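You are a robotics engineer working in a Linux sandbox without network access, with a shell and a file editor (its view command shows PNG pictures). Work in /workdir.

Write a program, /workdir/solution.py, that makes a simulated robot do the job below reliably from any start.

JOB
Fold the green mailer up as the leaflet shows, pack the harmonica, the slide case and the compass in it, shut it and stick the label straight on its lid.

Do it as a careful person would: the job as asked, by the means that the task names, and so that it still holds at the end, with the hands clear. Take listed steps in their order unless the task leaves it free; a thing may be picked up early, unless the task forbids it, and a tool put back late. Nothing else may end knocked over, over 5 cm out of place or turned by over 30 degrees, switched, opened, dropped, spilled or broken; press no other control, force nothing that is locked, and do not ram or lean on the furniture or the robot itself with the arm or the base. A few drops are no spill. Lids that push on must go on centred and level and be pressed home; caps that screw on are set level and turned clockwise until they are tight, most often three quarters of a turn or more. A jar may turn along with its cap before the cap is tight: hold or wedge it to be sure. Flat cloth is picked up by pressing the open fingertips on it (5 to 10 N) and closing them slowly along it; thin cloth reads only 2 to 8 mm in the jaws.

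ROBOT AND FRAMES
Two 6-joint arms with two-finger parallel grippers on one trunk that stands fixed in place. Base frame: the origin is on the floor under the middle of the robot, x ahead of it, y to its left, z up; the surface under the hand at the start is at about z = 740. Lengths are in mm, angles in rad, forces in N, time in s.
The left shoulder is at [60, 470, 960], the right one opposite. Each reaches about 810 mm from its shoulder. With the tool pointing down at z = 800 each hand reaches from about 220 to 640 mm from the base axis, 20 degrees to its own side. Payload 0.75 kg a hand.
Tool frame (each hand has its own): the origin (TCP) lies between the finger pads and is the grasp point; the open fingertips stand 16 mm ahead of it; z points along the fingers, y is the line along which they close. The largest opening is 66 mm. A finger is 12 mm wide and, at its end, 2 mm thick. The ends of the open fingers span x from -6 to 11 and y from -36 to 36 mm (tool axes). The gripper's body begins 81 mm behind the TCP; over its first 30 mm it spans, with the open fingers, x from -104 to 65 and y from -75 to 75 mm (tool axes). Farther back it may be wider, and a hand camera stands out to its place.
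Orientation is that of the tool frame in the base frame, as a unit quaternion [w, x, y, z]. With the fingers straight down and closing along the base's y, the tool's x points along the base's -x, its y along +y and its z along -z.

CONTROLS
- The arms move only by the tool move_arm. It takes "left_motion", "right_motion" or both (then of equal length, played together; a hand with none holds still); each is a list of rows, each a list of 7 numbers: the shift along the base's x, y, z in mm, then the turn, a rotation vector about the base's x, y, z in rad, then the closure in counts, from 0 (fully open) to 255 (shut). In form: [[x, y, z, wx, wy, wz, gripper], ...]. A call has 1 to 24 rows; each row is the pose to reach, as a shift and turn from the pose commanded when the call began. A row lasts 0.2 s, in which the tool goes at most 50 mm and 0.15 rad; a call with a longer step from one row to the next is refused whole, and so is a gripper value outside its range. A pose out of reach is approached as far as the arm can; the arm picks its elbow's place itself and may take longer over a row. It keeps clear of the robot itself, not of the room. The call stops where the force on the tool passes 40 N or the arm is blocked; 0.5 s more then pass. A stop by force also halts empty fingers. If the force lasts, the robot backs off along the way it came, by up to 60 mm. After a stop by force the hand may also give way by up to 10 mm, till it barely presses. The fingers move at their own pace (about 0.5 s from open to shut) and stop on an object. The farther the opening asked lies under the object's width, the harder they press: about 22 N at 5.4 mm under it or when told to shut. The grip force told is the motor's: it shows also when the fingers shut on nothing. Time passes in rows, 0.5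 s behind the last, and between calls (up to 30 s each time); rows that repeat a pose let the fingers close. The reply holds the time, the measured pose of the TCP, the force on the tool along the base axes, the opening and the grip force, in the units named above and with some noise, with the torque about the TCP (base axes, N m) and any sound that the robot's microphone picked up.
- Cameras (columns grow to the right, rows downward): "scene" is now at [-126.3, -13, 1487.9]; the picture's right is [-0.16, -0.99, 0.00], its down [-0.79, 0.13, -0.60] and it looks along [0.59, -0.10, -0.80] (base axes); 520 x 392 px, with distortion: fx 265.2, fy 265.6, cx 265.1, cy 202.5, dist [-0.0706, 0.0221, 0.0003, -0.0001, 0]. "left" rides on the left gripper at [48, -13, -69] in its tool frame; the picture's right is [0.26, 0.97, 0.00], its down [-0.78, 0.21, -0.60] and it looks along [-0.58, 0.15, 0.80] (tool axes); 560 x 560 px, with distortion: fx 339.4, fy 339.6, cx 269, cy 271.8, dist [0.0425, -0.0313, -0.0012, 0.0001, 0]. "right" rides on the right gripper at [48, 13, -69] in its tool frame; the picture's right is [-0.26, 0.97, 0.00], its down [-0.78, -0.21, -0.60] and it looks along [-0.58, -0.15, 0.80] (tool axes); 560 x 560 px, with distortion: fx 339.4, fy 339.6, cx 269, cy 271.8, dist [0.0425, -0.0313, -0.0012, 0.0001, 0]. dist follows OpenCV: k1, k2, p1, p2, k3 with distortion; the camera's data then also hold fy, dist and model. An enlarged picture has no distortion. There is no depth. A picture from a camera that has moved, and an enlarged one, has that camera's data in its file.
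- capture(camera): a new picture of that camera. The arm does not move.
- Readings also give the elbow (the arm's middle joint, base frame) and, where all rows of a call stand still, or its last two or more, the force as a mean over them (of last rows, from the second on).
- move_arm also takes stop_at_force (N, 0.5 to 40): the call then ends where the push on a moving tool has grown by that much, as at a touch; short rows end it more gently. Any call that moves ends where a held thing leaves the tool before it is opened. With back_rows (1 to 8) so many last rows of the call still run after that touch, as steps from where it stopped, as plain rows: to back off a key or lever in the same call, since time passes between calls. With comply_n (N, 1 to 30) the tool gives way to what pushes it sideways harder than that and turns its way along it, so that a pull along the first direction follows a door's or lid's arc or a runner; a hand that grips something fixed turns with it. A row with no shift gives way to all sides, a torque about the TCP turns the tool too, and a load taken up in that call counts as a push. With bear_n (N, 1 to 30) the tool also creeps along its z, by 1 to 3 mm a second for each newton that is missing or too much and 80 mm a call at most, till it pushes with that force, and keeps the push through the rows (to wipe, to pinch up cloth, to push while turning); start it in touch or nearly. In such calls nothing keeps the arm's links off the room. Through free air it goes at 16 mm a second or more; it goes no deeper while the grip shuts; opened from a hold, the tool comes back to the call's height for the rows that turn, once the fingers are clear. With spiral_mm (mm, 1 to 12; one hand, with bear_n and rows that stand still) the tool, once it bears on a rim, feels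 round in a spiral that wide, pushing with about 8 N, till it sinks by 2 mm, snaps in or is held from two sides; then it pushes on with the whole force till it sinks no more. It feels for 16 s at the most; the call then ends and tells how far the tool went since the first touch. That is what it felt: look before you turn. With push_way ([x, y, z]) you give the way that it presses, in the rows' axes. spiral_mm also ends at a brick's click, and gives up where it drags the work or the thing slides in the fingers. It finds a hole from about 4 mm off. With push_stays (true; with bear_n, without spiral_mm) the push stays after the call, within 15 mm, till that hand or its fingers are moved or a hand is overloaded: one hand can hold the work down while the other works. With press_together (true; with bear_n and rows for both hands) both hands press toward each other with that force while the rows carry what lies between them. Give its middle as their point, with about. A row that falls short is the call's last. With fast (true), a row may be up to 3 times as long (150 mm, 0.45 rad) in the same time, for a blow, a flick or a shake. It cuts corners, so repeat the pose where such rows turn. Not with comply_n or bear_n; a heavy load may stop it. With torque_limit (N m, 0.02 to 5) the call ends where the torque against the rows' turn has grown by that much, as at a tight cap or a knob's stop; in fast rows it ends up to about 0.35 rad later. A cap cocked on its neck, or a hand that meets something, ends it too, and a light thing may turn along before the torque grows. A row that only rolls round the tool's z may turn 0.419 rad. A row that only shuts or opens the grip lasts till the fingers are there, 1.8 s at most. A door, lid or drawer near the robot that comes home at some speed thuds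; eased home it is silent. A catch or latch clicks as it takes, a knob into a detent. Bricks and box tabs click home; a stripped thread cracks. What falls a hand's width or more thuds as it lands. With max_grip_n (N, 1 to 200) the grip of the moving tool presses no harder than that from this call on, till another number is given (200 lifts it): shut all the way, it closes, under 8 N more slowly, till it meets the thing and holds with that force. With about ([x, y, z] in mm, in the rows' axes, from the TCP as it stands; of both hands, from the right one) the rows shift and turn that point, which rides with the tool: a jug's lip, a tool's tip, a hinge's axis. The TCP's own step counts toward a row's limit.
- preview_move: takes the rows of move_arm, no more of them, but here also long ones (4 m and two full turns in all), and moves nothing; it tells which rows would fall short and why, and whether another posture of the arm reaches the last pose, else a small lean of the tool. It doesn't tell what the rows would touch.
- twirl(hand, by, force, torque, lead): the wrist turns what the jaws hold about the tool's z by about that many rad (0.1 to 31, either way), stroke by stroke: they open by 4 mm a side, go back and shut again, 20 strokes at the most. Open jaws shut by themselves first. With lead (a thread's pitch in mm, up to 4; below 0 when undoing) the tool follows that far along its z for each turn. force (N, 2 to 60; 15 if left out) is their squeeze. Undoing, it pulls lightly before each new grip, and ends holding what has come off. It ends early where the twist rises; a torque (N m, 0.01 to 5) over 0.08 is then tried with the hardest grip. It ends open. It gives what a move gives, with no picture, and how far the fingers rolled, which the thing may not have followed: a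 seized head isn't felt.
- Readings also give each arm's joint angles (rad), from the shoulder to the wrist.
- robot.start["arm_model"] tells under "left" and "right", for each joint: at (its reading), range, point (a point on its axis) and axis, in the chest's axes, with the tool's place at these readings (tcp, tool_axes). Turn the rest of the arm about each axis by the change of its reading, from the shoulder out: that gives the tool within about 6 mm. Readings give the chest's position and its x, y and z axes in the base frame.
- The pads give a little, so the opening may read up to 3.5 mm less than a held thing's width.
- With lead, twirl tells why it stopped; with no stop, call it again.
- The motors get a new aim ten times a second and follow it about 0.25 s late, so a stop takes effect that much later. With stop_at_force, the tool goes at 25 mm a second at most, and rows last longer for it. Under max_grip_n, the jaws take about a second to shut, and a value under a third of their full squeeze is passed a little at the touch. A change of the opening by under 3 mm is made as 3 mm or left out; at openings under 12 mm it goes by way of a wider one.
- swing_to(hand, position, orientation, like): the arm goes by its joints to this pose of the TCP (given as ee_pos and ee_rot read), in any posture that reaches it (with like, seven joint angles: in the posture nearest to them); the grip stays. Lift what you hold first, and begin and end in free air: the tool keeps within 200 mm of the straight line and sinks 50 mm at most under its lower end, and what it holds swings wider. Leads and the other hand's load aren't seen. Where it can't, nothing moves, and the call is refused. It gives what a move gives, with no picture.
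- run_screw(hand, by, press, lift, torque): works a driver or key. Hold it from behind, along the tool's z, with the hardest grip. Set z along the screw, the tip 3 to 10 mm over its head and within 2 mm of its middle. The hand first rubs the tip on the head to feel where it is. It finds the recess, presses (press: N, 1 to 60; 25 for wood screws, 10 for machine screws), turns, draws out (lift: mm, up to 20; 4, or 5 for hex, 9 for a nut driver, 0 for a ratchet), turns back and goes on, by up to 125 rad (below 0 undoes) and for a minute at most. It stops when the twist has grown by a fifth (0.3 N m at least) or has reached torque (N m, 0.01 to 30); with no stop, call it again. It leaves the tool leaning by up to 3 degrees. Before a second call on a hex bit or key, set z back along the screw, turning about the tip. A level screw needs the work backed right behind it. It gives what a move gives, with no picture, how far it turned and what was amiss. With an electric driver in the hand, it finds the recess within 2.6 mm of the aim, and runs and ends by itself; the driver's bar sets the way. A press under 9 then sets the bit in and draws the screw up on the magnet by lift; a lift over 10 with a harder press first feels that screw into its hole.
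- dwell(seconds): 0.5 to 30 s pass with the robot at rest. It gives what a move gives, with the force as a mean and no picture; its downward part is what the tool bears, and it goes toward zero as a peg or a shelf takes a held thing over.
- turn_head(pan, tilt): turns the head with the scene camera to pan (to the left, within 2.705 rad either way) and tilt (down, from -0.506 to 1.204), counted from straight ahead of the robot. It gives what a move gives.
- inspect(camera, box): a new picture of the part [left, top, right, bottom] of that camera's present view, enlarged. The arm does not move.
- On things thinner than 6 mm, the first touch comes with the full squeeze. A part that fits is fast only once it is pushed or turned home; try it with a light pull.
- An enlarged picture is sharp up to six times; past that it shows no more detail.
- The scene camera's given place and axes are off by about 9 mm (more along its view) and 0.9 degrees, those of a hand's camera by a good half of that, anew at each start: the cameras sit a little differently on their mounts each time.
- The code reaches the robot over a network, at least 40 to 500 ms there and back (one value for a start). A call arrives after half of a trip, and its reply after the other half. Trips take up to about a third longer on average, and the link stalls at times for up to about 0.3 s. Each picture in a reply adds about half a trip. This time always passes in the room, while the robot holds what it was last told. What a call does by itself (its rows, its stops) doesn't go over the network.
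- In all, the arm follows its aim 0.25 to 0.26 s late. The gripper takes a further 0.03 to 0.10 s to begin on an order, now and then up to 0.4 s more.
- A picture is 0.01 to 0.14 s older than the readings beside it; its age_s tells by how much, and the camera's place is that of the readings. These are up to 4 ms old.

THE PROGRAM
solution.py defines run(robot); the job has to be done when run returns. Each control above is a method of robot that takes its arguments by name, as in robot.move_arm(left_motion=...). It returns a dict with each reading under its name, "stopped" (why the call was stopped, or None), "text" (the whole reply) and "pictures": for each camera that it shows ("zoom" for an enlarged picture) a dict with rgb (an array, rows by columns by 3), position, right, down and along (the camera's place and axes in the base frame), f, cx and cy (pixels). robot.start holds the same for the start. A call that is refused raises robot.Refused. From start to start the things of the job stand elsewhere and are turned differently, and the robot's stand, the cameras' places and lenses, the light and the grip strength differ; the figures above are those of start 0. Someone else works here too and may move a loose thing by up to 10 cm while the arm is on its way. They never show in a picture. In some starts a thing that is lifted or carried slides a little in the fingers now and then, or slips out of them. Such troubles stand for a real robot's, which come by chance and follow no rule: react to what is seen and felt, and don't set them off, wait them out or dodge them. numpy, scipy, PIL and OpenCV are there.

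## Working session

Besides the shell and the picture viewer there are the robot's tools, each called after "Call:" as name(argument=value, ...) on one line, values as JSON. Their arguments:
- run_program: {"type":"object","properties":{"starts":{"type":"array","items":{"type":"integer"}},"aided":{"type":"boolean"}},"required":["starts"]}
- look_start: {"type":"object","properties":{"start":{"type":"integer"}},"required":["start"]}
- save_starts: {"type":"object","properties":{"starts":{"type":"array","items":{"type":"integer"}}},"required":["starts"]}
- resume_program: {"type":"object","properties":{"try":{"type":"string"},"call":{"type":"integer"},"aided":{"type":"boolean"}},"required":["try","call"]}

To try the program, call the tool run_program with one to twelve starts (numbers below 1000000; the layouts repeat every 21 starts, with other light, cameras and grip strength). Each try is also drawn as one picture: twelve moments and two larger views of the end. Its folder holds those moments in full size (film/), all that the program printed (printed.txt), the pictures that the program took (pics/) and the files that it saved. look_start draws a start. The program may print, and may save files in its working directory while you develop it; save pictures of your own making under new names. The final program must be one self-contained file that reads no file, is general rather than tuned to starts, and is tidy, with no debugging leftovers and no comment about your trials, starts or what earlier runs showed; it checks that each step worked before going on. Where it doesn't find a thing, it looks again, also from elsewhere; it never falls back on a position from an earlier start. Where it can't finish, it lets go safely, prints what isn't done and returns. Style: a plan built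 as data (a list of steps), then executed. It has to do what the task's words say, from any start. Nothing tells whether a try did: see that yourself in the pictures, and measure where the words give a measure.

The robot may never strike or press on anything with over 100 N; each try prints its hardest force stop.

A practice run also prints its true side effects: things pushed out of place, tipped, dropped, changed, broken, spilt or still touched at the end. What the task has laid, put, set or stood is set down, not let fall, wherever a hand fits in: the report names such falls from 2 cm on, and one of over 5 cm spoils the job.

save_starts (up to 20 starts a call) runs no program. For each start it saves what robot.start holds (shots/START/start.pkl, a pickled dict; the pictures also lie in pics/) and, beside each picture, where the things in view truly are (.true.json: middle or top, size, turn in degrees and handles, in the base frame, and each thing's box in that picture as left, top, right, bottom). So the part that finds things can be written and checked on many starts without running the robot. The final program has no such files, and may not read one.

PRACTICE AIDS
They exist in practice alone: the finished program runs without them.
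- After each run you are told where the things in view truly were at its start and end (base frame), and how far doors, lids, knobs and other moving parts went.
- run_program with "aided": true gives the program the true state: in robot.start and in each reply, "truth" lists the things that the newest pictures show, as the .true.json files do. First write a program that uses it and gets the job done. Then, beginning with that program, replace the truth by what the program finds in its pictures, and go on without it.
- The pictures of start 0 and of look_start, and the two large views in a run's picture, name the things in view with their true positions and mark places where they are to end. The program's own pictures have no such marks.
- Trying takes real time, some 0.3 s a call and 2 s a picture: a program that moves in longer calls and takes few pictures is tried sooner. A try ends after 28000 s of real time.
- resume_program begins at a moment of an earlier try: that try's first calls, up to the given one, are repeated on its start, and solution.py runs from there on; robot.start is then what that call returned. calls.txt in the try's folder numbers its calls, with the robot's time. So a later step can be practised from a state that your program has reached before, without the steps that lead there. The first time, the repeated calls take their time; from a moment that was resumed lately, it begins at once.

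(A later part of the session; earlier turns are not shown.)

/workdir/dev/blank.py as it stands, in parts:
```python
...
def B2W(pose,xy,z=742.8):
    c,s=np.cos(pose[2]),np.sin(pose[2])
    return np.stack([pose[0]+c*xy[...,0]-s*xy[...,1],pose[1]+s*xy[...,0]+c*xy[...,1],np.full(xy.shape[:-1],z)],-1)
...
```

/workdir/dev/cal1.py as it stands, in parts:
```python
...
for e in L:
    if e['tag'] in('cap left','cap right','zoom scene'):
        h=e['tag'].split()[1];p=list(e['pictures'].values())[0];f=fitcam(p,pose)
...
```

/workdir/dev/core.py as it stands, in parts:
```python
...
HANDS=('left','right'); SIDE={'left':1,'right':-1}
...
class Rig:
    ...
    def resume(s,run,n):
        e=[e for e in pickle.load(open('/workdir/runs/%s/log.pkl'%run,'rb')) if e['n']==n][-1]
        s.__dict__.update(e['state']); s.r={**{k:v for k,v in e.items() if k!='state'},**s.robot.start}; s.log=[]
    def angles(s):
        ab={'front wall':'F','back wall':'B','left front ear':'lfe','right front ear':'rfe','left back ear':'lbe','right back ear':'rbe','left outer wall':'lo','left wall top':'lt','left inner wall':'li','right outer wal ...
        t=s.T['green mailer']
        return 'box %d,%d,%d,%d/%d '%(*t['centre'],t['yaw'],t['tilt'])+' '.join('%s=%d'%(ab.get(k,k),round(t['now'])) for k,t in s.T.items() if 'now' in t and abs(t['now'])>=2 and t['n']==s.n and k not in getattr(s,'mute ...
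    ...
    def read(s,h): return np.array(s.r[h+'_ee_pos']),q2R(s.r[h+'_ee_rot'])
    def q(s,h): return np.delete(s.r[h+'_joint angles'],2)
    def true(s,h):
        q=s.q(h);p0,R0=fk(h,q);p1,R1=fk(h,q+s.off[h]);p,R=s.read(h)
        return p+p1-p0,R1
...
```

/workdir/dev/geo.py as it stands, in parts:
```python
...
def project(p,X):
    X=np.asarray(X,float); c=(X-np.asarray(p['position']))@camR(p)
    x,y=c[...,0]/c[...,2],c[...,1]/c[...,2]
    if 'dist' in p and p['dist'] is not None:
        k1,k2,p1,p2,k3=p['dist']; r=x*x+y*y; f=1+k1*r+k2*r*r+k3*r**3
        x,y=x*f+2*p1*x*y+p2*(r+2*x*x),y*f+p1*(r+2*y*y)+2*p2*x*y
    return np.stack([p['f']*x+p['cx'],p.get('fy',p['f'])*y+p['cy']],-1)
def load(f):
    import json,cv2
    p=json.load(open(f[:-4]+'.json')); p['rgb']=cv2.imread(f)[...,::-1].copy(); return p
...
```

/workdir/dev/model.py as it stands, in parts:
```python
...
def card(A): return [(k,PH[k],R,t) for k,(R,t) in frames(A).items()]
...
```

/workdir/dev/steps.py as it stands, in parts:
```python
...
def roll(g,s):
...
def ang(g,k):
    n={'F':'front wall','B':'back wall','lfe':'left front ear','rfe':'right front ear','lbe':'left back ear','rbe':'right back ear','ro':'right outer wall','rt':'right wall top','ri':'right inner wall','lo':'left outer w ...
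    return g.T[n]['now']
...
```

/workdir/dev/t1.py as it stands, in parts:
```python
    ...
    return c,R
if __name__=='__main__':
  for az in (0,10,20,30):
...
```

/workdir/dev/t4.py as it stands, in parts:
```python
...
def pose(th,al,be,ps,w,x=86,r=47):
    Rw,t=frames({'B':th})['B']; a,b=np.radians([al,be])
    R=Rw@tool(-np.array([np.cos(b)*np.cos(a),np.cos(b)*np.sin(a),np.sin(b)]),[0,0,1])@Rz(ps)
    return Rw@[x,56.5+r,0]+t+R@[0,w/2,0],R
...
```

View /workdir/pics/a.png

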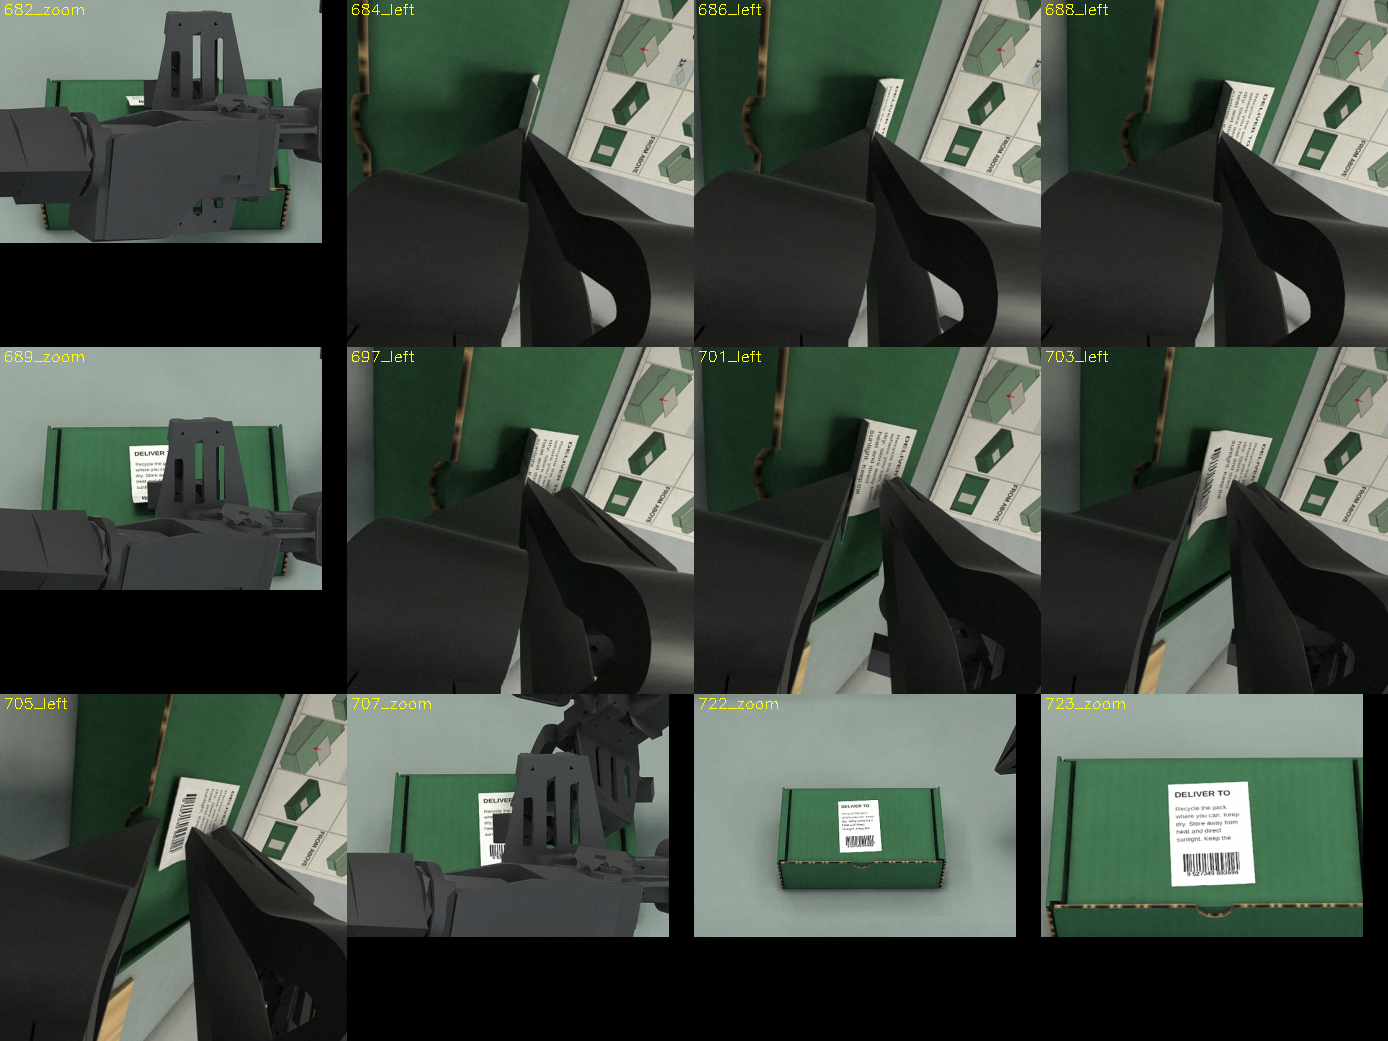

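```bash
cd /workdir
python - <<'E'
import cv2,numpy as np
ims=[]
for s in range(20):
    im=cv2.imread('/workdir/shots/%d/pics/000_scene.png'%s)[40:260,70:440].copy(); cv2.putText(im,str(s),(3,14),0,.5,(0,255,255),1); ims.append(im)
cv2.imwrite('pics/a.png',np.vstack([np.hstack(ims[i:i+4]) for i in range(0,20,4)]))
E
```

```text
(no output)
```

View /workdir/pics/a.png

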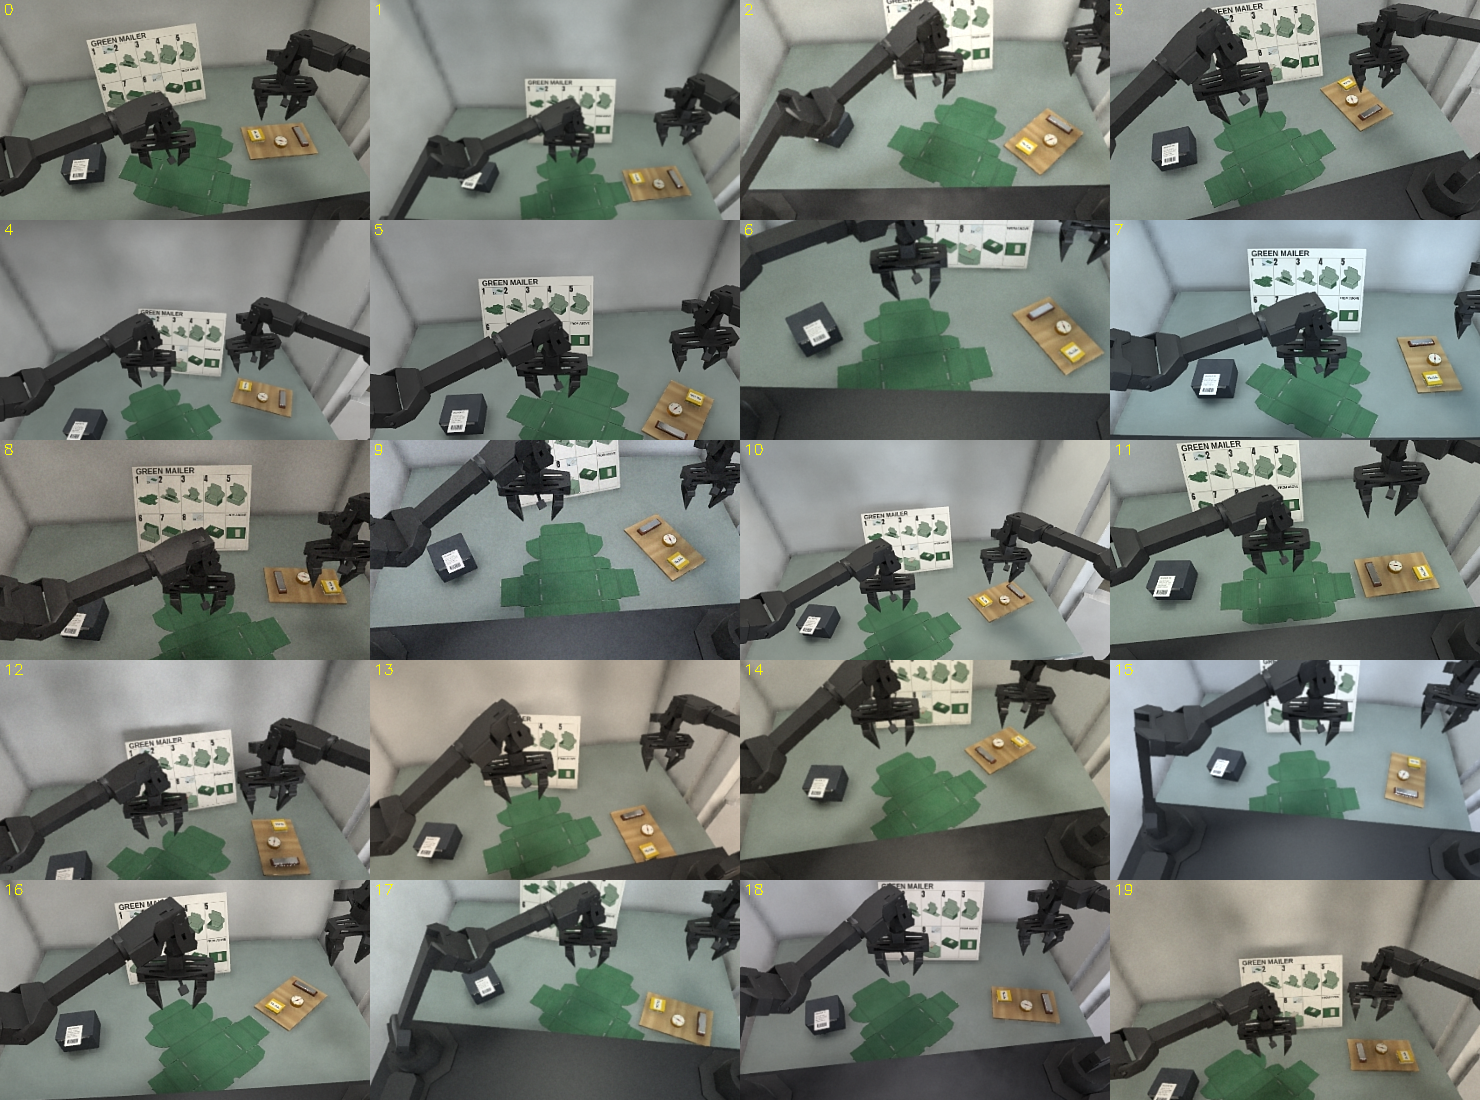

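```bash
cd /workdir/dev; cat > t3.py <<'E'
from core import *
import json
for s in range(20):
    p=load('/workdir/shots/%d/pics/000_scene.png'%s); T={t['name']:t for t in json.load(open('/workdir/shots/%d/pics/000_scene.true.json'%s))['things']}
    st=pickle.load(open('/workdir/shots/%d/start.pkl'%s,'rb'))
    c=np.array(p['position']); vis=c[0]+(165-c[0])*(c[2]-740)/(c[2]-885)
    S=3.;gx,gy=np.meshgrid(np.arange(150,760,S),np.arange(-700,-100,S),indexing='ij')
    u=project(p,np.stack([gx,gy,np.full(gx.shape,748.)],-1)).astype(np.float32)
    im=cv2.remap(p['rgb'].astype(np.float32),u[...,0],u[...,1],cv2.INTER_LINEAR); m=((im[...,0]-im[...,2])/(im.mean(-1)+8)>.4).astype(np.uint8)
    n,lab,stt,_=cv2.connectedComponentsWithStats(m); k=1+stt[1:,4].argmax(); P=np.c_[gx[lab==k],gy[lab==k]]
    r=cv2.minAreaRect(P.astype(np.float32)); 
    b=T['green mailer']; l=T.get('label')
    near=P[(P[:,0]>295)&(P[:,0]<435)]
    fe=B2W((*l['centre'][:2],np.radians(l['yaw'])),np.array([(-60,-14),(60,-14),(60,104),(-60,104.)]))[:,:2] if l else np.zeros((1,2))
    print(s,'cam',c.round(),'f%d'%p['f'],'vis%d'%vis,'blank',np.round(b['centre'][:2]),b['yaw'],'board',np.round(r[0]),np.round(r[1]),'ymax %d'%P[:,1].max(),'near',near[:,1].max() if len(near) else None,'feeder',fe[fe[:,1].argmin()].round(),'chest',np.round(st['chest position']))
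E
python t3.py
```

```text
0 cam [-126.  -13. 1488.] f265 vis235 blank [363. -69.] -113.0 board [ 479. -424.] [251. 158.] ymax -298 near -298.0 feeder [502. 195.] chest [  0.   0. 960.]
1 cam [-120.    5. 1495.] f215 vis232 blank [341. -29.] -77.0 board [ 452. -351.] [155. 246.] ymax -220 near -232.0 feeder [458. 307.] chest [ -0.  -0. 960.]
2 cam [-133.   -0. 1479.] f261 vis237 blank [337. -54.] -115.0 board [ 394. -384.] [154. 254.] ymax -247 near -247.0 feeder [0. 0.] chest [  0.  -0. 960.]
3 cam [-134.  -21. 1481.] f265 vis237 blank [341. -36.] -76.0 board [ 528. -411.] [254. 160.] ymax -304 near -358.0 feeder [405. 205.] chest [ -0.  -0. 960.]
4 cam [-117.  -10. 1500.] f217 vis231 blank [333.  53.] -67.0 board [ 506. -393.] [254. 161.] ymax -250 near -376.0 feeder [430. 304.] chest [ -0.   0. 960.]
5 cam [-121.   -8. 1494.] f274 vis233 blank [340. -68.] -117.0 board [ 357. -434.] [153. 265.] ymax -301 near -301.0 feeder [445. 214.] chest [ -0.  -0. 960.]
6 cam [-136.    1. 1477.] f287 vis238 blank [281.  69.] -80.0 board [ 457. -379.] [262. 161.] ymax -253 near -310.0 feeder [380. 286.] chest [ -0.  -0. 960.]
7 cam [-126.   -0. 1486.] f271 vis235 blank [357. -20.] -119.0 board [ 432. -432.] [105.  72.] ymax -379 near -409.0 feeder [346. 225.] chest [  0.   0. 960.]
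8 cam [-123.   -6. 1491.] f287 vis233 blank [281. -88.] -72.0 board [ 531. -434.] [272. 168.] ymax -295 near None feeder [450. 241.] chest [ -0.   0. 960.]
9 cam [-136.   -6. 1477.] f272 vis238 blank [320. -61.] -89.0 board [ 467. -403.] [247. 154.] ymax -286 near -343.0 feeder [409. 236.] chest [ -0.  -0. 960.]
10 cam [-120.  -11. 1496.] f232 vis232 blank [373.  12.] -66.0 board [ 540. -391.] [151. 242.] ymax -259 near -316.0 feeder [538. 290.] chest [ -0.   0. 960.]
11 cam [-133.   -9. 1480.] f266 vis237 blank [356.  -4.] -90.0 board [ 385. -389.] [158. 255.] ymax -262 near -262.0 feeder [463. 300.] chest [  0.   0. 960.]
12 cam [-118.  -11. 1498.] f260 vis231 blank [340.  34.] -130.0 board [ 452. -395.] [160. 266.] ymax -307 near -307.0 feeder [346. 275.] chest [  0.  -0. 960.]
13 cam [-125.  -15. 1490.] f234 vis234 blank [364. -22.] -79.0 board [ 349. -405.] [262. 165.] ymax -313 near -316.0 feeder [455. 279.] chest [ -0.  -0. 960.]
14 cam [-136.  -11. 1477.] f239 vis238 blank [325. -72.] -64.0 board [ 581. -407.] [166. 276.] ymax -253 near None feeder [503. 219.] chest [  0.   0. 960.]
15 cam [-142.    6. 1472.] f212 vis240 blank [278.  59.] -77.0 board [ 517. -393.] [135.  91.] ymax -319 near None feeder [460. 333.] chest [ -0.   0. 960.]
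16 cam [-127.   -4. 1486.] f267 vis235 blank [346. -84.] -55.0 board [ 586. -414.] [159. 261.] ymax -271 near None feeder [394. 293.] chest [ -0.   0. 960.]
17 cam [-144.    6. 1470.] f229 vis241 blank [295. -22.] -115.0 board [ 298. -362.] [244. 146.] ymax -232 near -238.0 feeder [371. 296.] chest [  0.   0. 960.]
18 cam [-136.   -8. 1477.] f234 vis238 blank [341.  34.] -56.0 board [ 402. -423.] [251. 158.] ymax -289 near -289.0 feeder [357. 263.] chest [ -0.  -0. 960.]
19 cam [-120.   -9. 1496.] f253 vis232 blank [315.  78.] -51.0 board [ 472. -370.] [253. 157.] ymax -241 near -241.0 feeder [431. 315.] chest [ -0.  -0. 960.]
```

```bash
cd /workdir/dev; cat > data.py <<'E'
"""zoom pictures of old runs with camera and truth"""
from core import *
AB={'front wall':'F','back wall':'B','left front ear':'lfe','right front ear':'rfe','left back ear':'lbe','right back ear':'rbe','left outer wall':'lo','left wall top':'lt','left inner wall':'li','right outer wall':'ro','right wall top':'rt','right inner wall':'ri','lid':'L','left lid wing':'lw','right lid wing':'rw','tuck flap':'T'}
def zooms(run):
    L=[e for e in pickle.load(open('/workdir/runs/%s/log.pkl'%run,'rb')) if e['tag']=='zoom scene' and 'state' in e]
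    F=sorted(glob.glob('/workdir/runs/%s/pics/*_zoom.png'%run))[-len(L):]; out=[]
    for e,f in zip(L,F):
        T=e['state']['T']; t=T['green mailer']; g=Rig.__new__(Rig); g.__dict__.update(e['state']); g.r=e
        out.append(dict(run=run,n=e['n'],file=f,cam=e['cam'],A={v:T[k]['now'] for k,v in AB.items() if k in T},fresh=[v for k,v in AB.items() if k in T and T[k]['n']==e['n']],box=np.r_[t['centre'][:2],np.radians(t['yaw'])]+g.shift,tilt=t['tilt'],q={h:g.q(h)+g.off[h] for h in HANDS},w={h:e[h+'_width'] for h in HANDS}))
    return out
if __name__=='__main__':
    D=[]
    for r in sorted(os.listdir('/workdir/runs')):
        if r>='027' and os.path.exists('/workdir/runs/%s/log.pkl'%r):
            try: D+=zooms(r)
            except Exception as e: print(r,repr(e)[:60])
    pickle.dump(D,open('/workdir/dev/zooms.pkl','wb')); print(len(D))
    from collections import Counter; print(Counter(d['run'][:3] for d in D))
E
python data.py; python - <<'E'
import pickle,cv2,numpy as np
D=pickle.load(open('/workdir/dev/zooms.pkl','rb'))
pick=[[d for d in D if d['run'][:3]==r][i] for r,i in (('031',0),('032',-1),('033',1),('033',-1),('037',-1),('057',2),('057',7),('060',3),('065',4))]
ims=[]
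for d in pick:
    im=cv2.resize(cv2.imread(d['file']),None,fx=.9,fy=.9); cv2.putText(im,d['run'][:3]+' %d'%d['n'],(3,14),0,.5,(0,255,255),1); ims.append(im[:350,:468])
cv2.imwrite('/workdir/pics/a.png',np.vstack([np.hstack(ims[i:i+3]) for i in range(0,9,3)]))
E
```

```text
318
Counter({'065': 20, '063': 19, '051': 17, '052': 17, '057': 16, '059': 14, '061': 14, '037': 11, '058': 11, '064': 11, '067': 11, '034': 10, '036': 10, '060': 10, '033': 8, '035': 8, '048': 8, '066': 8, '039': 7, '041': 7, '049': 7, '044': 6, '050': 6, '070': 6, '055': 5, '062': 5, '027': 4, '042': 4, '043': 4, '045': 4, '047': 4, '028': 3, '032': 3, '038': 3, '040': 3, '054': 3, '056': 3, '046': 2, '068': 2, '069': 2, '031': 1, '053': 1})
```

View /workdir/pics/a.png

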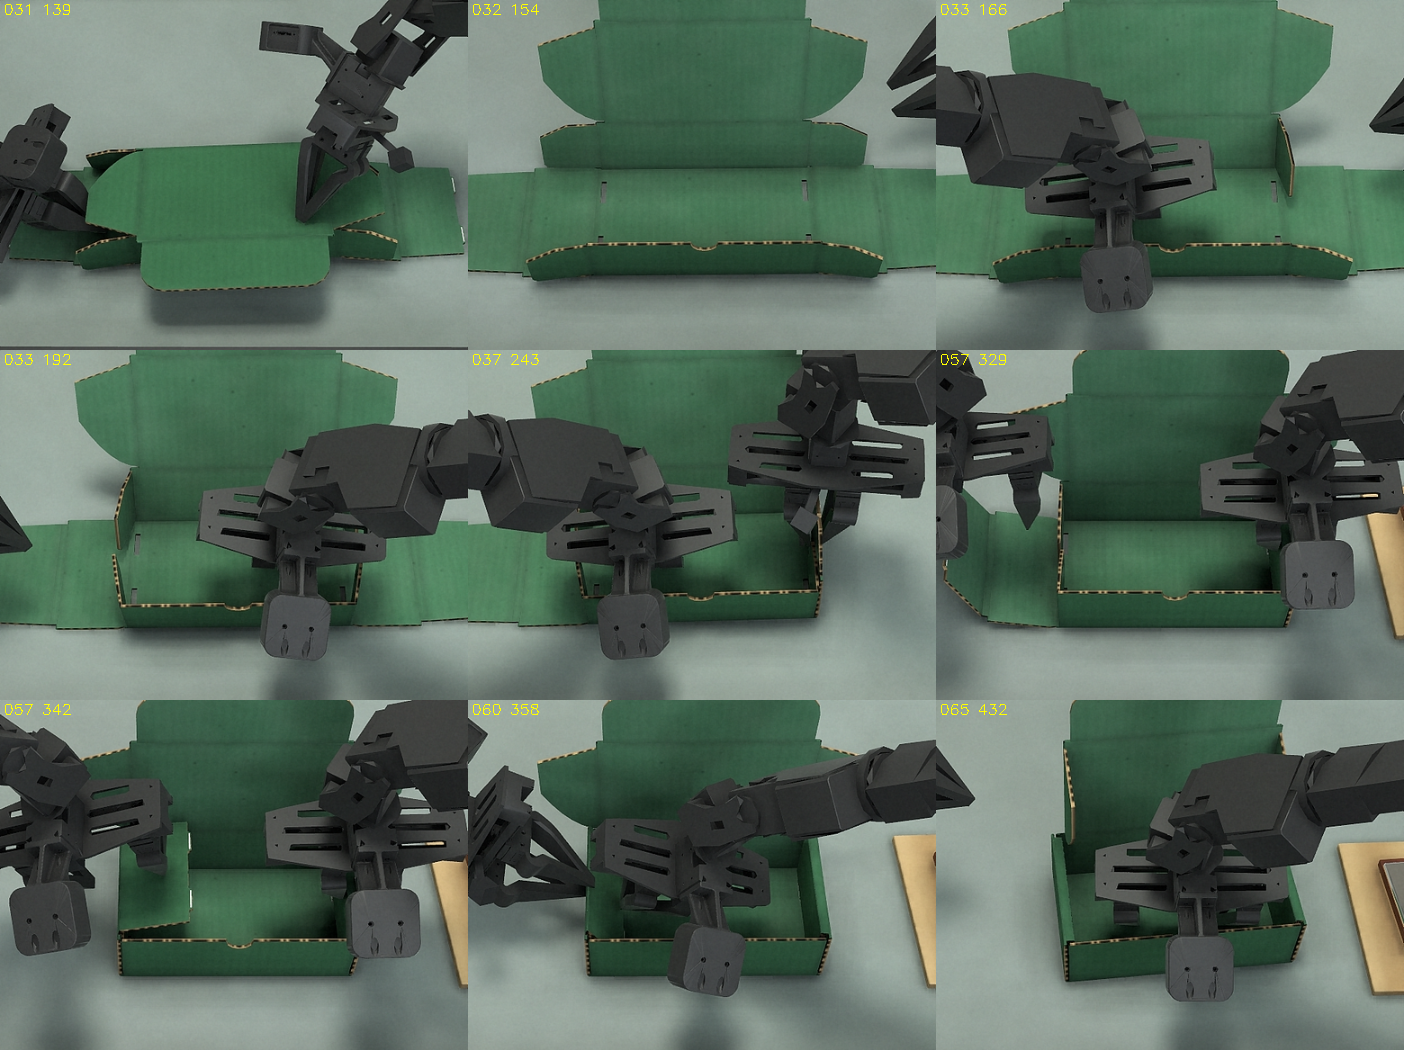

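```bash
mkdir -p /workdir/src; cd /workdir/src
cat > 00_head.py <<'E'
"""Fold the green mailer, pack it, shut it and label it.

The job is the list PLAN at the end of this file. Lengths are in mm, forces in N; angles are in
degrees, except joint angles and the yaw of a pose (rad). A pose is (x, y, yaw) on the table.
The mailer's frame has its origin under the middle of its floor, x to the right, y towards the
lid and z up. Hand targets are poses of the fingertips.
"""
import re
from collections import namedtuple

import cv2
import numpy as np
from scipy.ndimage import map_coordinates
from scipy.optimize import least_squares
from scipy.spatial import cKDTree
from scipy.spatial.transform import Rotation

TABLE = 740.0
UP = np.array([0, 0, 1.0])
LEFT, RIGHT = -1, 1
HAND = {LEFT: "left", RIGHT: "right"}
HANDS = ("left", "right")


class Failed(Exception):
    """A step did not have its effect."""


# ---------------------------------------------------------------- rotations and frames

def unit(v):
    return np.asarray(v, float) / np.linalg.norm(v)


def spin(vector):
    """The rotation matrix of a rotation vector."""
    return cv2.Rodrigues(np.array(vector, float))[0]


def turn_between(start, end):
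    return Rotation.from_matrix(end @ start.T).as_rotvec()


def rot_x(degrees):
    return spin([np.radians(degrees), 0, 0])


def rot_y(degrees):
    return spin([0, np.radians(degrees), 0])


def rot_z(degrees):
    return spin([0, 0, np.radians(degrees)])


def cos_sin(degrees):
    return np.cos(np.radians(degrees)), np.sin(np.radians(degrees))


def tool_axes(fingers, jaws):
    """The orientation whose fingers point one way and close along another."""
    z = unit(fingers)
    y = unit(np.asarray(jaws, float) - z * np.dot(jaws, z))
    return np.c_[np.cross(y, z), y, z]


def frame(pose):
    return spin([0, 0, pose[2]]), np.array([pose[0], pose[1], TABLE])


def to_world(pose, points):
    rot, origin = frame(pose)
    return np.asarray(points, float) @ rot.T + origin


def to_local(pose, points):
    rot, origin = frame(pose)
    return (np.asarray(points, float) - origin) @ rot


def lattice(xs, ys, zs):
    return np.stack(np.meshgrid(xs, ys, zs, indexing="ij"), -1).reshape(-1, 3).astype(float)


E
cat > 10_mailer.py <<'E'
# ---------------------------------------------------------------- the mailer as a hinged model

CARD = 2.8
Panel = namedtuple("Panel", "parent hinge outward outline")


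def part(side, name):
    return HAND[side] + " " + name


def make_panels():
    def square(x0, x1, y0, y1):
        return [(x0, y0), (x1, y0), (x1, y1), (x0, y1)]

    flap = [(83, 224.5), (83, 254), (81, 263.5), (76, 271), (68.5, 276), (59, 278)]
    ear = [(95, 60.5), (148, 61), (148, 97.8), (122.5, 111.8), (95, 113.8)]
    wing = [(87, 118), (96, 118.5), (105, 123.5), (126, 147.5), (137, 164), (137, 201.5), (87, 219)]
    panels = {
        "floor": Panel(None, None, None, square(-98, 98, -56.5, 56.5)),
        "front": Panel("floor", (0, -56.5), (0, -1), square(-96, 96, -115.3, -56.5)),
        "back": Panel("floor", (0, 56.5), (0, 1), square(-96, 96, 56.5, 115)),
        "lid": Panel("back", (0, 115), (0, 1), square(-88, 88, 115, 224.5)),
        "flap": Panel("lid", (0, 224.5), (0, 1), flap + [(-x, y) for x, y in flap[::-1]]),
    }
    for s in HAND:
        for name, parent, hinge, outline in (
                ("front ear", "front", 95, [(x, -y) for x, y in ear]),
                ("back ear", "back", 95, ear),
                ("outer", "floor", 98.2, square(98.2, 156.2, -58, 58)),
                ("rim", part(s, "outer"), 156.2, square(156.2, 163, -54, 54)),
                ("inner", part(s, "rim"), 163, [(163, -54), (220.5, -51), (220.5, 51), (163, 54)]),
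                ("wing", "lid", 87, wing)):
            panels[part(s, name)] = Panel(parent, (s * hinge, 0), (s, 0), [(s * x, y) for x, y in outline])
    return {name: p._replace(outline=np.array(p.outline, float)) for name, p in panels.items()}


PANELS = make_panels()


def borders(outline):
    """The corners, next corners and outward normals of a convex outline."""
    ends = np.roll(outline, -1, 0)
    normals = (ends - outline)[:, ::-1] * [1, -1] / np.linalg.norm(ends - outline, axis=1)[:, None]
    return outline, ends, normals * np.sign((outline[0] - outline.mean(0)) @ normals[0])


def within(outline, points):
    corners, _, normals = borders(outline)
    return (points[:, :2] @ normals.T - (corners * normals).sum(1)).max(1) < 0


def cut_edges(outline):
    """Short pieces (start, end, outward normal) of an outline where no other panel joins it."""
    pieces = []
    for a, b, normal in zip(*borders(outline)):
        stops = np.linspace(a, b, int(np.linalg.norm(b - a) / 8) + 2)
        pieces += [(p, q, normal) for p, q in zip(stops, stops[1:])]
    pieces = np.array(pieces)
    beyond = (pieces[:, 0] + pieces[:, 1]) / 2 + 1.5 * pieces[:, 2]
    return pieces[~np.any([within(p.outline, beyond) for p in PANELS.values()], 0)]


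def at_height(points, z):
    return np.concatenate([points, np.full(points.shape[:-1] + (1,), z)], -1)


def fill(outline):
    low, high = outline.min(0) + .5, outline.max(0) - .5
    points = lattice(*[np.linspace(a, b, int((b - a) / 11) + 2) for a, b in zip(low, high)], [CARD / 2])
    return np.vstack([points[within(outline, points)], at_height(outline, CARD / 2)])


CUTS = {name: cut_edges(p.outline) for name, p in PANELS.items()}
FILLS = {name: fill(p.outline) for name, p in PANELS.items()}


def fold_frames(folds):
    """Each panel's (rotation, shift) in the mailer's frame. A side's 'roll' is its rim's and
    its inner wall's folds together."""
    frames = {"floor": (np.eye(3), np.zeros(3))}
    for name, panel in list(PANELS.items())[1:]:
        rolled = name.endswith(("rim", "inner"))
        angle = folds.get(name.split()[0] + " roll", 0) / 2 if rolled else folds.get(name, 0)
        rot = spin(np.radians(angle) * np.array([panel.outward[1], -panel.outward[0], 0]))
        hinge = np.array([*panel.hinge, CARD / 2])
        outer_rot, shift = frames[panel.parent]
        frames[name] = outer_rot @ rot, outer_rot @ (hinge - rot @ hinge) + shift
    return frames


def on_panel(folds, name, x, y, off=0):
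    """Where the point (x, y) of the flat blank lies, off its middle plane towards the inside."""
    rot, shift = fold_frames(folds)[name]
    return rot @ [x, y, CARD / 2 + off] + shift


def card_points(pose, folds):
    return to_world(pose, np.vstack([FILLS[name] @ rot.T + shift
                                     for name, (rot, shift) in fold_frames(folds).items()]))


E
cat > 30_vision.py <<'E'
# ---------------------------------------------------------------- pictures

def camera_axes(view):
    u, _, v = np.linalg.svd(np.c_[view["right"], view["down"], view["along"]])
    return u @ v


def placed(view, position, axes):
    return {**view, "position": position, "right": axes[:, 0], "down": axes[:, 1], "along": axes[:, 2]}


def nudged(view, change):
    """The view with its camera turned by change[:3] and shifted by change[3:]."""
    return placed(view, view["position"] + change[3:], spin(change[:3]) @ camera_axes(view))


def project(view, points):
    ray = (np.asarray(points, float) - view["position"]) @ camera_axes(view)
    x, y = ray[..., 0] / ray[..., 2], ray[..., 1] / ray[..., 2]
    if view.get("dist") is not None:
        k1, k2, p1, p2, k3 = view["dist"]
        r = x * x + y * y
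        gain = 1 + k1 * r + k2 * r ** 2 + k3 * r ** 3
        x, y = (x * gain + 2 * p1 * x * y + p2 * (r + 2 * x * x),
                y * gain + p1 * (r + 2 * y * y) + 2 * p2 * x * y)
    return np.stack([view["f"] * x + view["cx"], view.get("fy", view["f"]) * y + view["cy"]], -1)


def blur(image, sigma):
    return cv2.GaussianBlur(np.asarray(image, np.float32), (0, 0), sigma)


def blobs(mask, size):
    """The parts of a mask that are at least size pixels thick."""
    return cv2.morphologyEx(mask.astype(np.uint8), cv2.MORPH_OPEN, np.ones((size, size)))


def green_and_hidden(view):
    """How much each pixel is green card (0 to 1), and where an arm hides the card."""
    rgb = blur(view["rgb"], .6)
    light = rgb.mean(-1)
    green = rgb[..., 1] - (rgb[..., 0] + rgb[..., 2]) / 2
    tint = blur(green, 1) / (blur(light, 1) + 8)
    plain = tint < .2
    bright = plain & (light > np.percentile(light[plain], 55))
    table_tint, table_light = np.median(tint[bright]), np.median(light[bright])
    dark = plain & ((light < .33 * table_light) | ((light < .75 * table_light) & (tint < table_tint - .04)))
    hidden = cv2.dilate(blobs(dark, 7), np.ones((7, 7)))
    return np.clip((green / (light + 8) - table_tint - .08) / .24, 0, 1), hidden > 0


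# ---------------------------------------------------------------- following the mailer

POSE = ("x", "y", "yaw")


class Tracker:
    """Fits a drawing of the mailer to one picture. A state is a dict of x, y, yaw and the folds."""

    def __init__(self, view):
        self.view = view
        self.green, hidden = green_and_hidden(view)
        self.weight = np.float32(~hidden)

    def frames(self, state):
        rot, origin = frame((state["x"], state["y"], np.radians(state["yaw"])))
        return {name: (rot @ r, rot @ t + origin) for name, (r, t) in fold_frames(state).items()}

    def cuts_in_view(self, state):
        """For each panel, the pieces of cut edge that face the camera and that no panel hides."""
        frames, eye = self.frames(state), self.view["position"]
        middles = np.vstack([at_height(CUTS[n][:, :2].mean(1), CARD / 2) @ r.T + t for n, (r, t) in frames.items()])
        normals = np.vstack([at_height(CUTS[n][:, 2], 0) @ r.T for n, (r, _) in frames.items()])
        seen = ((eye - middles) * normals).sum(1) > 0
        for name, (rot, shift) in frames.items():
            points, ways = (middles - shift) @ rot, (eye - middles) @ rot
            share = (CARD / 2 - points[:, 2]) / (ways[:, 2] + 1e-9)
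            seen &= ~((share > .002) & within(PANELS[name].outline, points + share[:, None] * ways))
        stops = np.cumsum([len(CUTS[name]) for name in frames])[:-1]
        return {name: CUTS[name][mask] for name, mask in zip(frames, np.split(seen, stops))}

    def draw(self, state, cuts):
        """The mailer's green faces as 1, with the table and the brown cut edges as 0."""
        faces, edges = [], []
        for name, (rot, shift) in self.frames(state).items():
            outline, ends = PANELS[name].outline, cuts[name][:, :2]
            faces.append(np.vstack([at_height(outline, 0), at_height(outline, CARD)]) @ rot.T + shift)
            edges.append(np.hstack([at_height(ends, .5), at_height(ends[:, ::-1], CARD - .5)]) @ rot.T + shift)
        image = np.zeros(self.green.shape, np.uint8)
        pixels = np.int32(project(self.view, np.vstack(faces)) * 16)
        for corners in np.split(pixels, np.cumsum([len(f) for f in faces])[:-1]):
            cv2.fillConvexPoly(image, cv2.convexHull(corners), 1, shift=4)
        cv2.fillPoly(image, np.int32(project(self.view, np.vstack(edges)) * 16), 0, shift=4)
        return image

    def difference(self, state, cuts, sigma):
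        step = max(1, int(sigma))
        image = (self.draw(state, cuts) - self.green) * self.weight
        return blur(cv2.resize(image, None, fx=1 / step, fy=1 / step, interpolation=cv2.INTER_AREA),
                    sigma / step).ravel() * step

    def cost(self, state, sigma=2):
        return float((self.difference(state, self.cuts_in_view(state), sigma) ** 2).sum())

    def scan(self, state, name, angles):
        return min(({**state, name: a} for a in angles), key=self.cost)

    def jump(self, state):
        """The state shifted and turned to where it covers most of the picture's green."""
        small = dict(dsize=None, fx=.25, fy=.25, interpolation=cv2.INTER_AREA)
        pad = 40
        score = np.pad(cv2.resize((2 * self.green - 1) * self.weight, **small), pad)
        here = np.array([state["x"], state["y"], TABLE])
        pixels_per_mm = (project(self.view, here + np.eye(3)[:2]) - project(self.view, here)).T
        best = []
        for turn in range(-42, 43, 6):
            turned = {**state, "yaw": state["yaw"] + turn}
            shape = cv2.resize(np.float32(self.draw(turned, self.cuts_in_view(turned))), **small)
            _, peak, _, at = cv2.minMaxLoc(cv2.matchTemplate(score, shape, cv2.TM_CCORR))
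            dx, dy = np.linalg.solve(pixels_per_mm, (np.array(at) - pad) * 4.0)
            best.append((peak, {**turned, "x": state["x"] + dx, "y": state["y"] + dy}))
        return max(best, key=lambda b: b[0])[1]

    def refine(self, state, spread, sigmas=(8, 8, 4, 4, 2, 2)):
        """Gauss-Newton on the values named in spread, each held to its start by that spread."""
        names, start = list(spread), dict(state)
        pull = np.array([1 / spread[n] for n in names])
        for sigma in sigmas:
            cuts = self.cuts_in_view(state)
            error = self.difference(state, cuts, sigma)
            columns = []
            for name in names:
                d = (1 + sigma / 4) * (.4 if name == "yaw" else .8 if name in POSE else 1.5)
                low, high = (self.difference({**state, name: state[name] + e}, cuts, sigma) for e in (-d, d))
                columns.append((high - low) / (2 * d))
            slope, moved = np.array(columns), np.array([state[n] - start[n] for n in names])
            change = np.linalg.solve(slope @ slope.T / 4 + np.diag(pull ** 2), -slope @ error / 4 - pull ** 2 * moved)
            state = {**state, **{n: state[n] + c for n, c in zip(names, change)}}
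        return state

    def misfit(self, state):
        """The area in which drawing and picture plainly differ, as a share of the green."""
        wrong = blobs(abs(self.draw(state, self.cuts_in_view(state)) - self.green) * self.weight > .7, 5)
        return wrong.sum() / max(1, self.green.sum())


E
cat > /workdir/dev/build.py <<'E'
import glob
def source(): return ''.join(open(f).read() for f in sorted(glob.glob('/workdir/src/[0-9]*.py')))
def module():
    import importlib.util,sys
    open('/workdir/dev/prog.py','w').write(source()); sp=importlib.util.spec_from_file_location('prog','/workdir/dev/prog.py'); m=importlib.util.module_from_spec(sp); sys.modules['prog']=m; sp.loader.exec_module(m); return m
E
cat > /workdir/dev/tv.py <<'E'
import sys,time,pickle,cv2,numpy as np,build
cv2.setNumThreads(1)
P=build.module(); np.set_printoptions(precision=1,suppress=True,linewidth=200)
D=pickle.load(open('/workdir/dev/zooms.pkl','rb'))
def truth(d):
    A=d['A']; s=dict(x=d['box'][0],y=d['box'][1],yaw=np.degrees(d['box'][2]),front=A.get('F',0),back=A.get('B',0),lid=A.get('L',0),flap=A.get('T',0))
    for c,n in (('l','left'),('r','right')):
        s.update({n+' front ear':A.get(c+'fe',0),n+' back ear':A.get(c+'be',0),n+' outer':A.get(c+'o',0),n+' roll':A.get(c+'t',0)+A.get(c+'i',0),n+' wing':A.get(c+'w',0)})
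    return s
def view(d): return {**d['cam'],'position':np.array(d['cam']['position']),'rgb':cv2.imread(d['file'])[...,::-1].copy()}
def show(T,s):
    m=T.draw(s,T.cuts_in_view(s)); im=np.stack([m*200*T.weight+60*(1-T.weight),T.green*200,m*200*T.weight+60*(1-T.weight)],-1).astype(np.uint8); return im
if __name__=='__main__':
    pick=[[d for d in D if d['run'][:3]==r][i] for r,i in (('031',0),('032',-1),('033',1),('033',-1),('037',-1),('057',2),('057',7),('060',3),('065',4))]
    ims=[]
    for d in pick:
        T=P.Tracker(view(d)); s0=truth(d); t=time.time()
        sp={'x':10,'y':10,'yaw':5,**{k:4 for k in s0 if k not in P.POSE}}
        s=T.refine(s0,sp); print(d['run'][:3],'%.1fs'%(time.time()-t),'misfit %.3f'%T.misfit(s),{k:round(s[k]-s0[k],1) for k in s if abs(s[k]-s0[k])>(0 if k in P.POSE else 2.5)})
        ims.append(cv2.resize(show(T,s),None,fx=.9,fy=.9)[:350,:468])
    cv2.imwrite('/workdir/pics/a.png',np.vstack([np.hstack(ims[i:i+3]) for i in range(0,9,3)]))
E
cd /workdir/dev; python tv.py | sed 's/np.float64//g'
```

```text
031 0.2s misfit 0.074 {'x': (-16.0), 'y': (1.1), 'yaw': (2.7), 'front': (12.8), 'back': (42.8), 'lid': (-23.3), 'flap': (-18.2), 'left front ear': (17.2), 'left outer': (26.0), 'left roll': (-3.2), 'left wing': (-3.4), 'right front ear': (6.4), 'right outer': (11.2), 'right roll': (-16.0), 'right wing': (-8.1)}
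032 0.2s misfit 0.003 {'x': (0.6), 'y': (-0.6), 'yaw': (-0.4), 'left wing': (-4.4), 'right wing': (-5.0)}
033 0.2s misfit 0.034 {'x': (0.2), 'y': (0.1), 'yaw': (-0.3), 'left wing': (-5.5), 'right wing': (-3.6)}
033 0.2s misfit 0.040 {'x': (0.8), 'y': (0.3), 'yaw': (-0.2), 'lid': (3.7), 'left roll': (3.1), 'left wing': (-5.1), 'right back ear': (3.0), 'right wing': (-5.6)}
037 0.2s misfit 0.060 {'x': (0.4), 'y': (-1.0), 'yaw': (-0.3), 'left back ear': (3.0), 'right back ear': (4.2)}
057 0.2s misfit 0.055 {'x': (0.6), 'y': (0.3), 'yaw': (0.3), 'back': (4.5), 'flap': (-10.5), 'left back ear': (4.3), 'left outer': (-4.7), 'left roll': (15.5)}
057 0.2s misfit 0.071 {'x': (1.1), 'y': (0.9), 'yaw': (0.1), 'back': (11.5), 'lid': (-12.3), 'flap': (-2.9), 'left back ear': (-6.3), 'left roll': (-2.7), 'left wing': (-12.7), 'right front ear': (3.8)}
060 0.2s misfit 0.047 {'x': (0.7), 'y': (1.9), 'yaw': (-0.2), 'back': (7.5), 'lid': (-4.8), 'flap': (-9.8), 'left wing': (-14.4), 'right wing': (5.9)}
065 0.2s misfit 0.227 {'x': (0.5), 'y': (-1.5), 'yaw': (0.4), 'back': (-3.3), 'lid': (3.0), 'flap': (6.5), 'right front ear': (-10.4), 'right outer': (10.3), 'right wing': (26.9)}
```

View /workdir/pics/a.png

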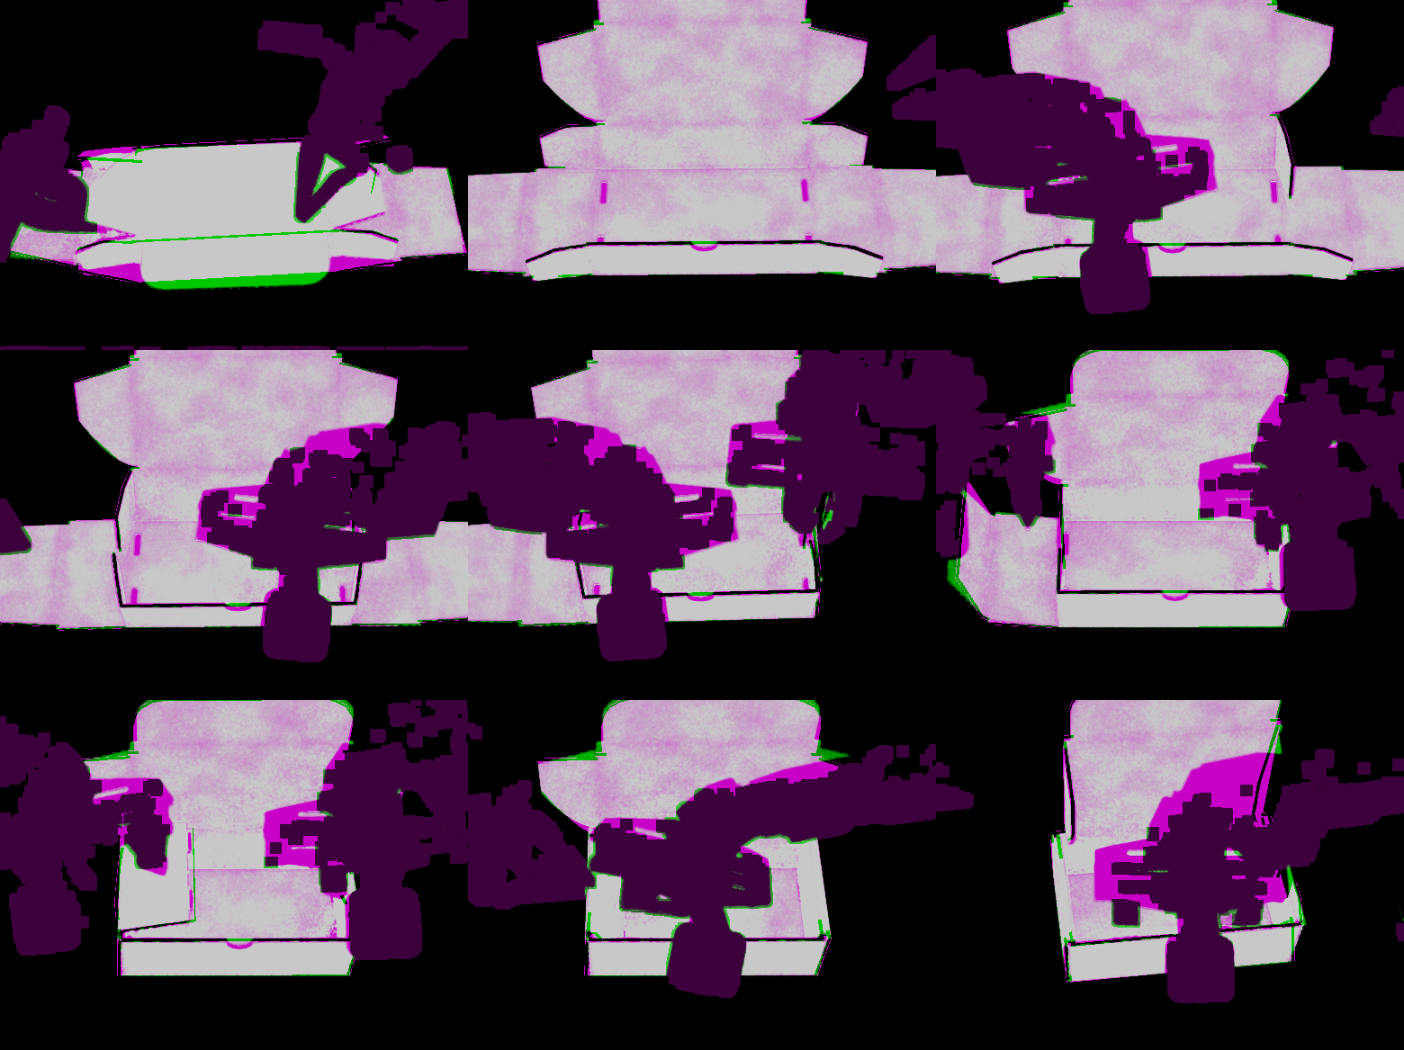

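```bash
cd /workdir; python - <<'E'
import re
s=open('src/30_vision.py').read()
s=s.replace("dark = plain & ((light < .33 * table_light) | ((light < .75 * table_light) & (tint < table_tint - .04)))","dark = plain & (light < table_light * np.where(tint < table_tint - .025, .85, .66))")
s=s.replace("table_tint - .08) / .24","table_tint - .07) / .18")
open('src/30_vision.py','w').write(s)
E
cat > dev/tv2.py <<'E'
from tv import *
rng=np.random.default_rng(0); E={}; bad=[]
for d in D[::3]:
    if d['run']<'032' or d['tilt']>1 or len(d['fresh'])<8: continue
    v=view(d)
    if v['f']>1500: continue
    T=P.Tracker(v); s0=truth(d)
    sp={'x':10,'y':10,'yaw':5,**{k:5 for k in s0 if k not in P.POSE},'lid':2,'flap':2}
    s=dict(s0)
    for k in sp: s[k]+=rng.normal()*sp[k]*.6
    s=T.refine(s,sp)
    for k in s: E.setdefault(k,[]).append(s[k]-s0[k])
    if max(abs(s['x']-s0['x']),abs(s['y']-s0['y']))>2.5 or T.misfit(s)>.03: bad.append((d['run'][:3],d['n'],round(s['x']-s0['x']),round(s['y']-s0['y']),round(T.misfit(s),2)))
for k,e in E.items(): print(k,'med %.1f p90 %.1f max %.1f'%(np.median(e),np.percentile(np.abs(e),90),np.abs(e).max()))
print(len(e),bad)
E
cd dev; python tv2.py | sed 's/np.float64//g; s/np.float32//g'
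```

```text
x med -0.0 p90 2.1 max 6.5
y med -0.4 p90 1.2 max 4.2
yaw med -0.1 p90 0.6 max 2.2
front med -0.5 p90 3.2 max 15.1
back med 0.1 p90 3.4 max 18.1
lid med -0.1 p90 2.8 max 5.9
flap med 0.0 p90 2.4 max 3.6
left front ear med -0.1 p90 4.0 max 7.8
left back ear med 0.2 p90 5.1 max 9.3
left outer med -0.4 p90 2.6 max 5.2
left roll med 0.2 p90 4.3 max 7.8
left wing med -0.2 p90 3.3 max 19.3
right front ear med -0.3 p90 5.3 max 8.9
right back ear med -0.2 p90 5.9 max 10.2
right outer med 0.1 p90 2.9 max 7.8
right roll med 0.4 p90 5.4 max 12.4
right wing med 0.4 p90 4.2 max 12.5
90 [('045', 256, -3, 0, (0.01)), ('063', 386, 4, 1, (0.0)), ('063', 406, -6, -4, (0.0)), ('063', 414, 0, -2, (0.09)), ('063', 428, 0, 0, (0.16)), ('063', 450, -1, 1, (0.14)), ('064', 393, -3, 0, (0.0)), ('064', 406, 3, -1, (0.0)), ('065', 497, 1, -1, (0.04)), ('065', 514, 2, -1, (0.07)), ('065', 523, 2, -1, (0.04)), ('066', 531, 0, 1, (0.09)), ('066', 537, 0, 0, (0.07)), ('067', 530, 0, -1, (0.06)), ('067', 538, 3, 0, (0.05)), ('070', 579, 1, -3, (0.0))]
```

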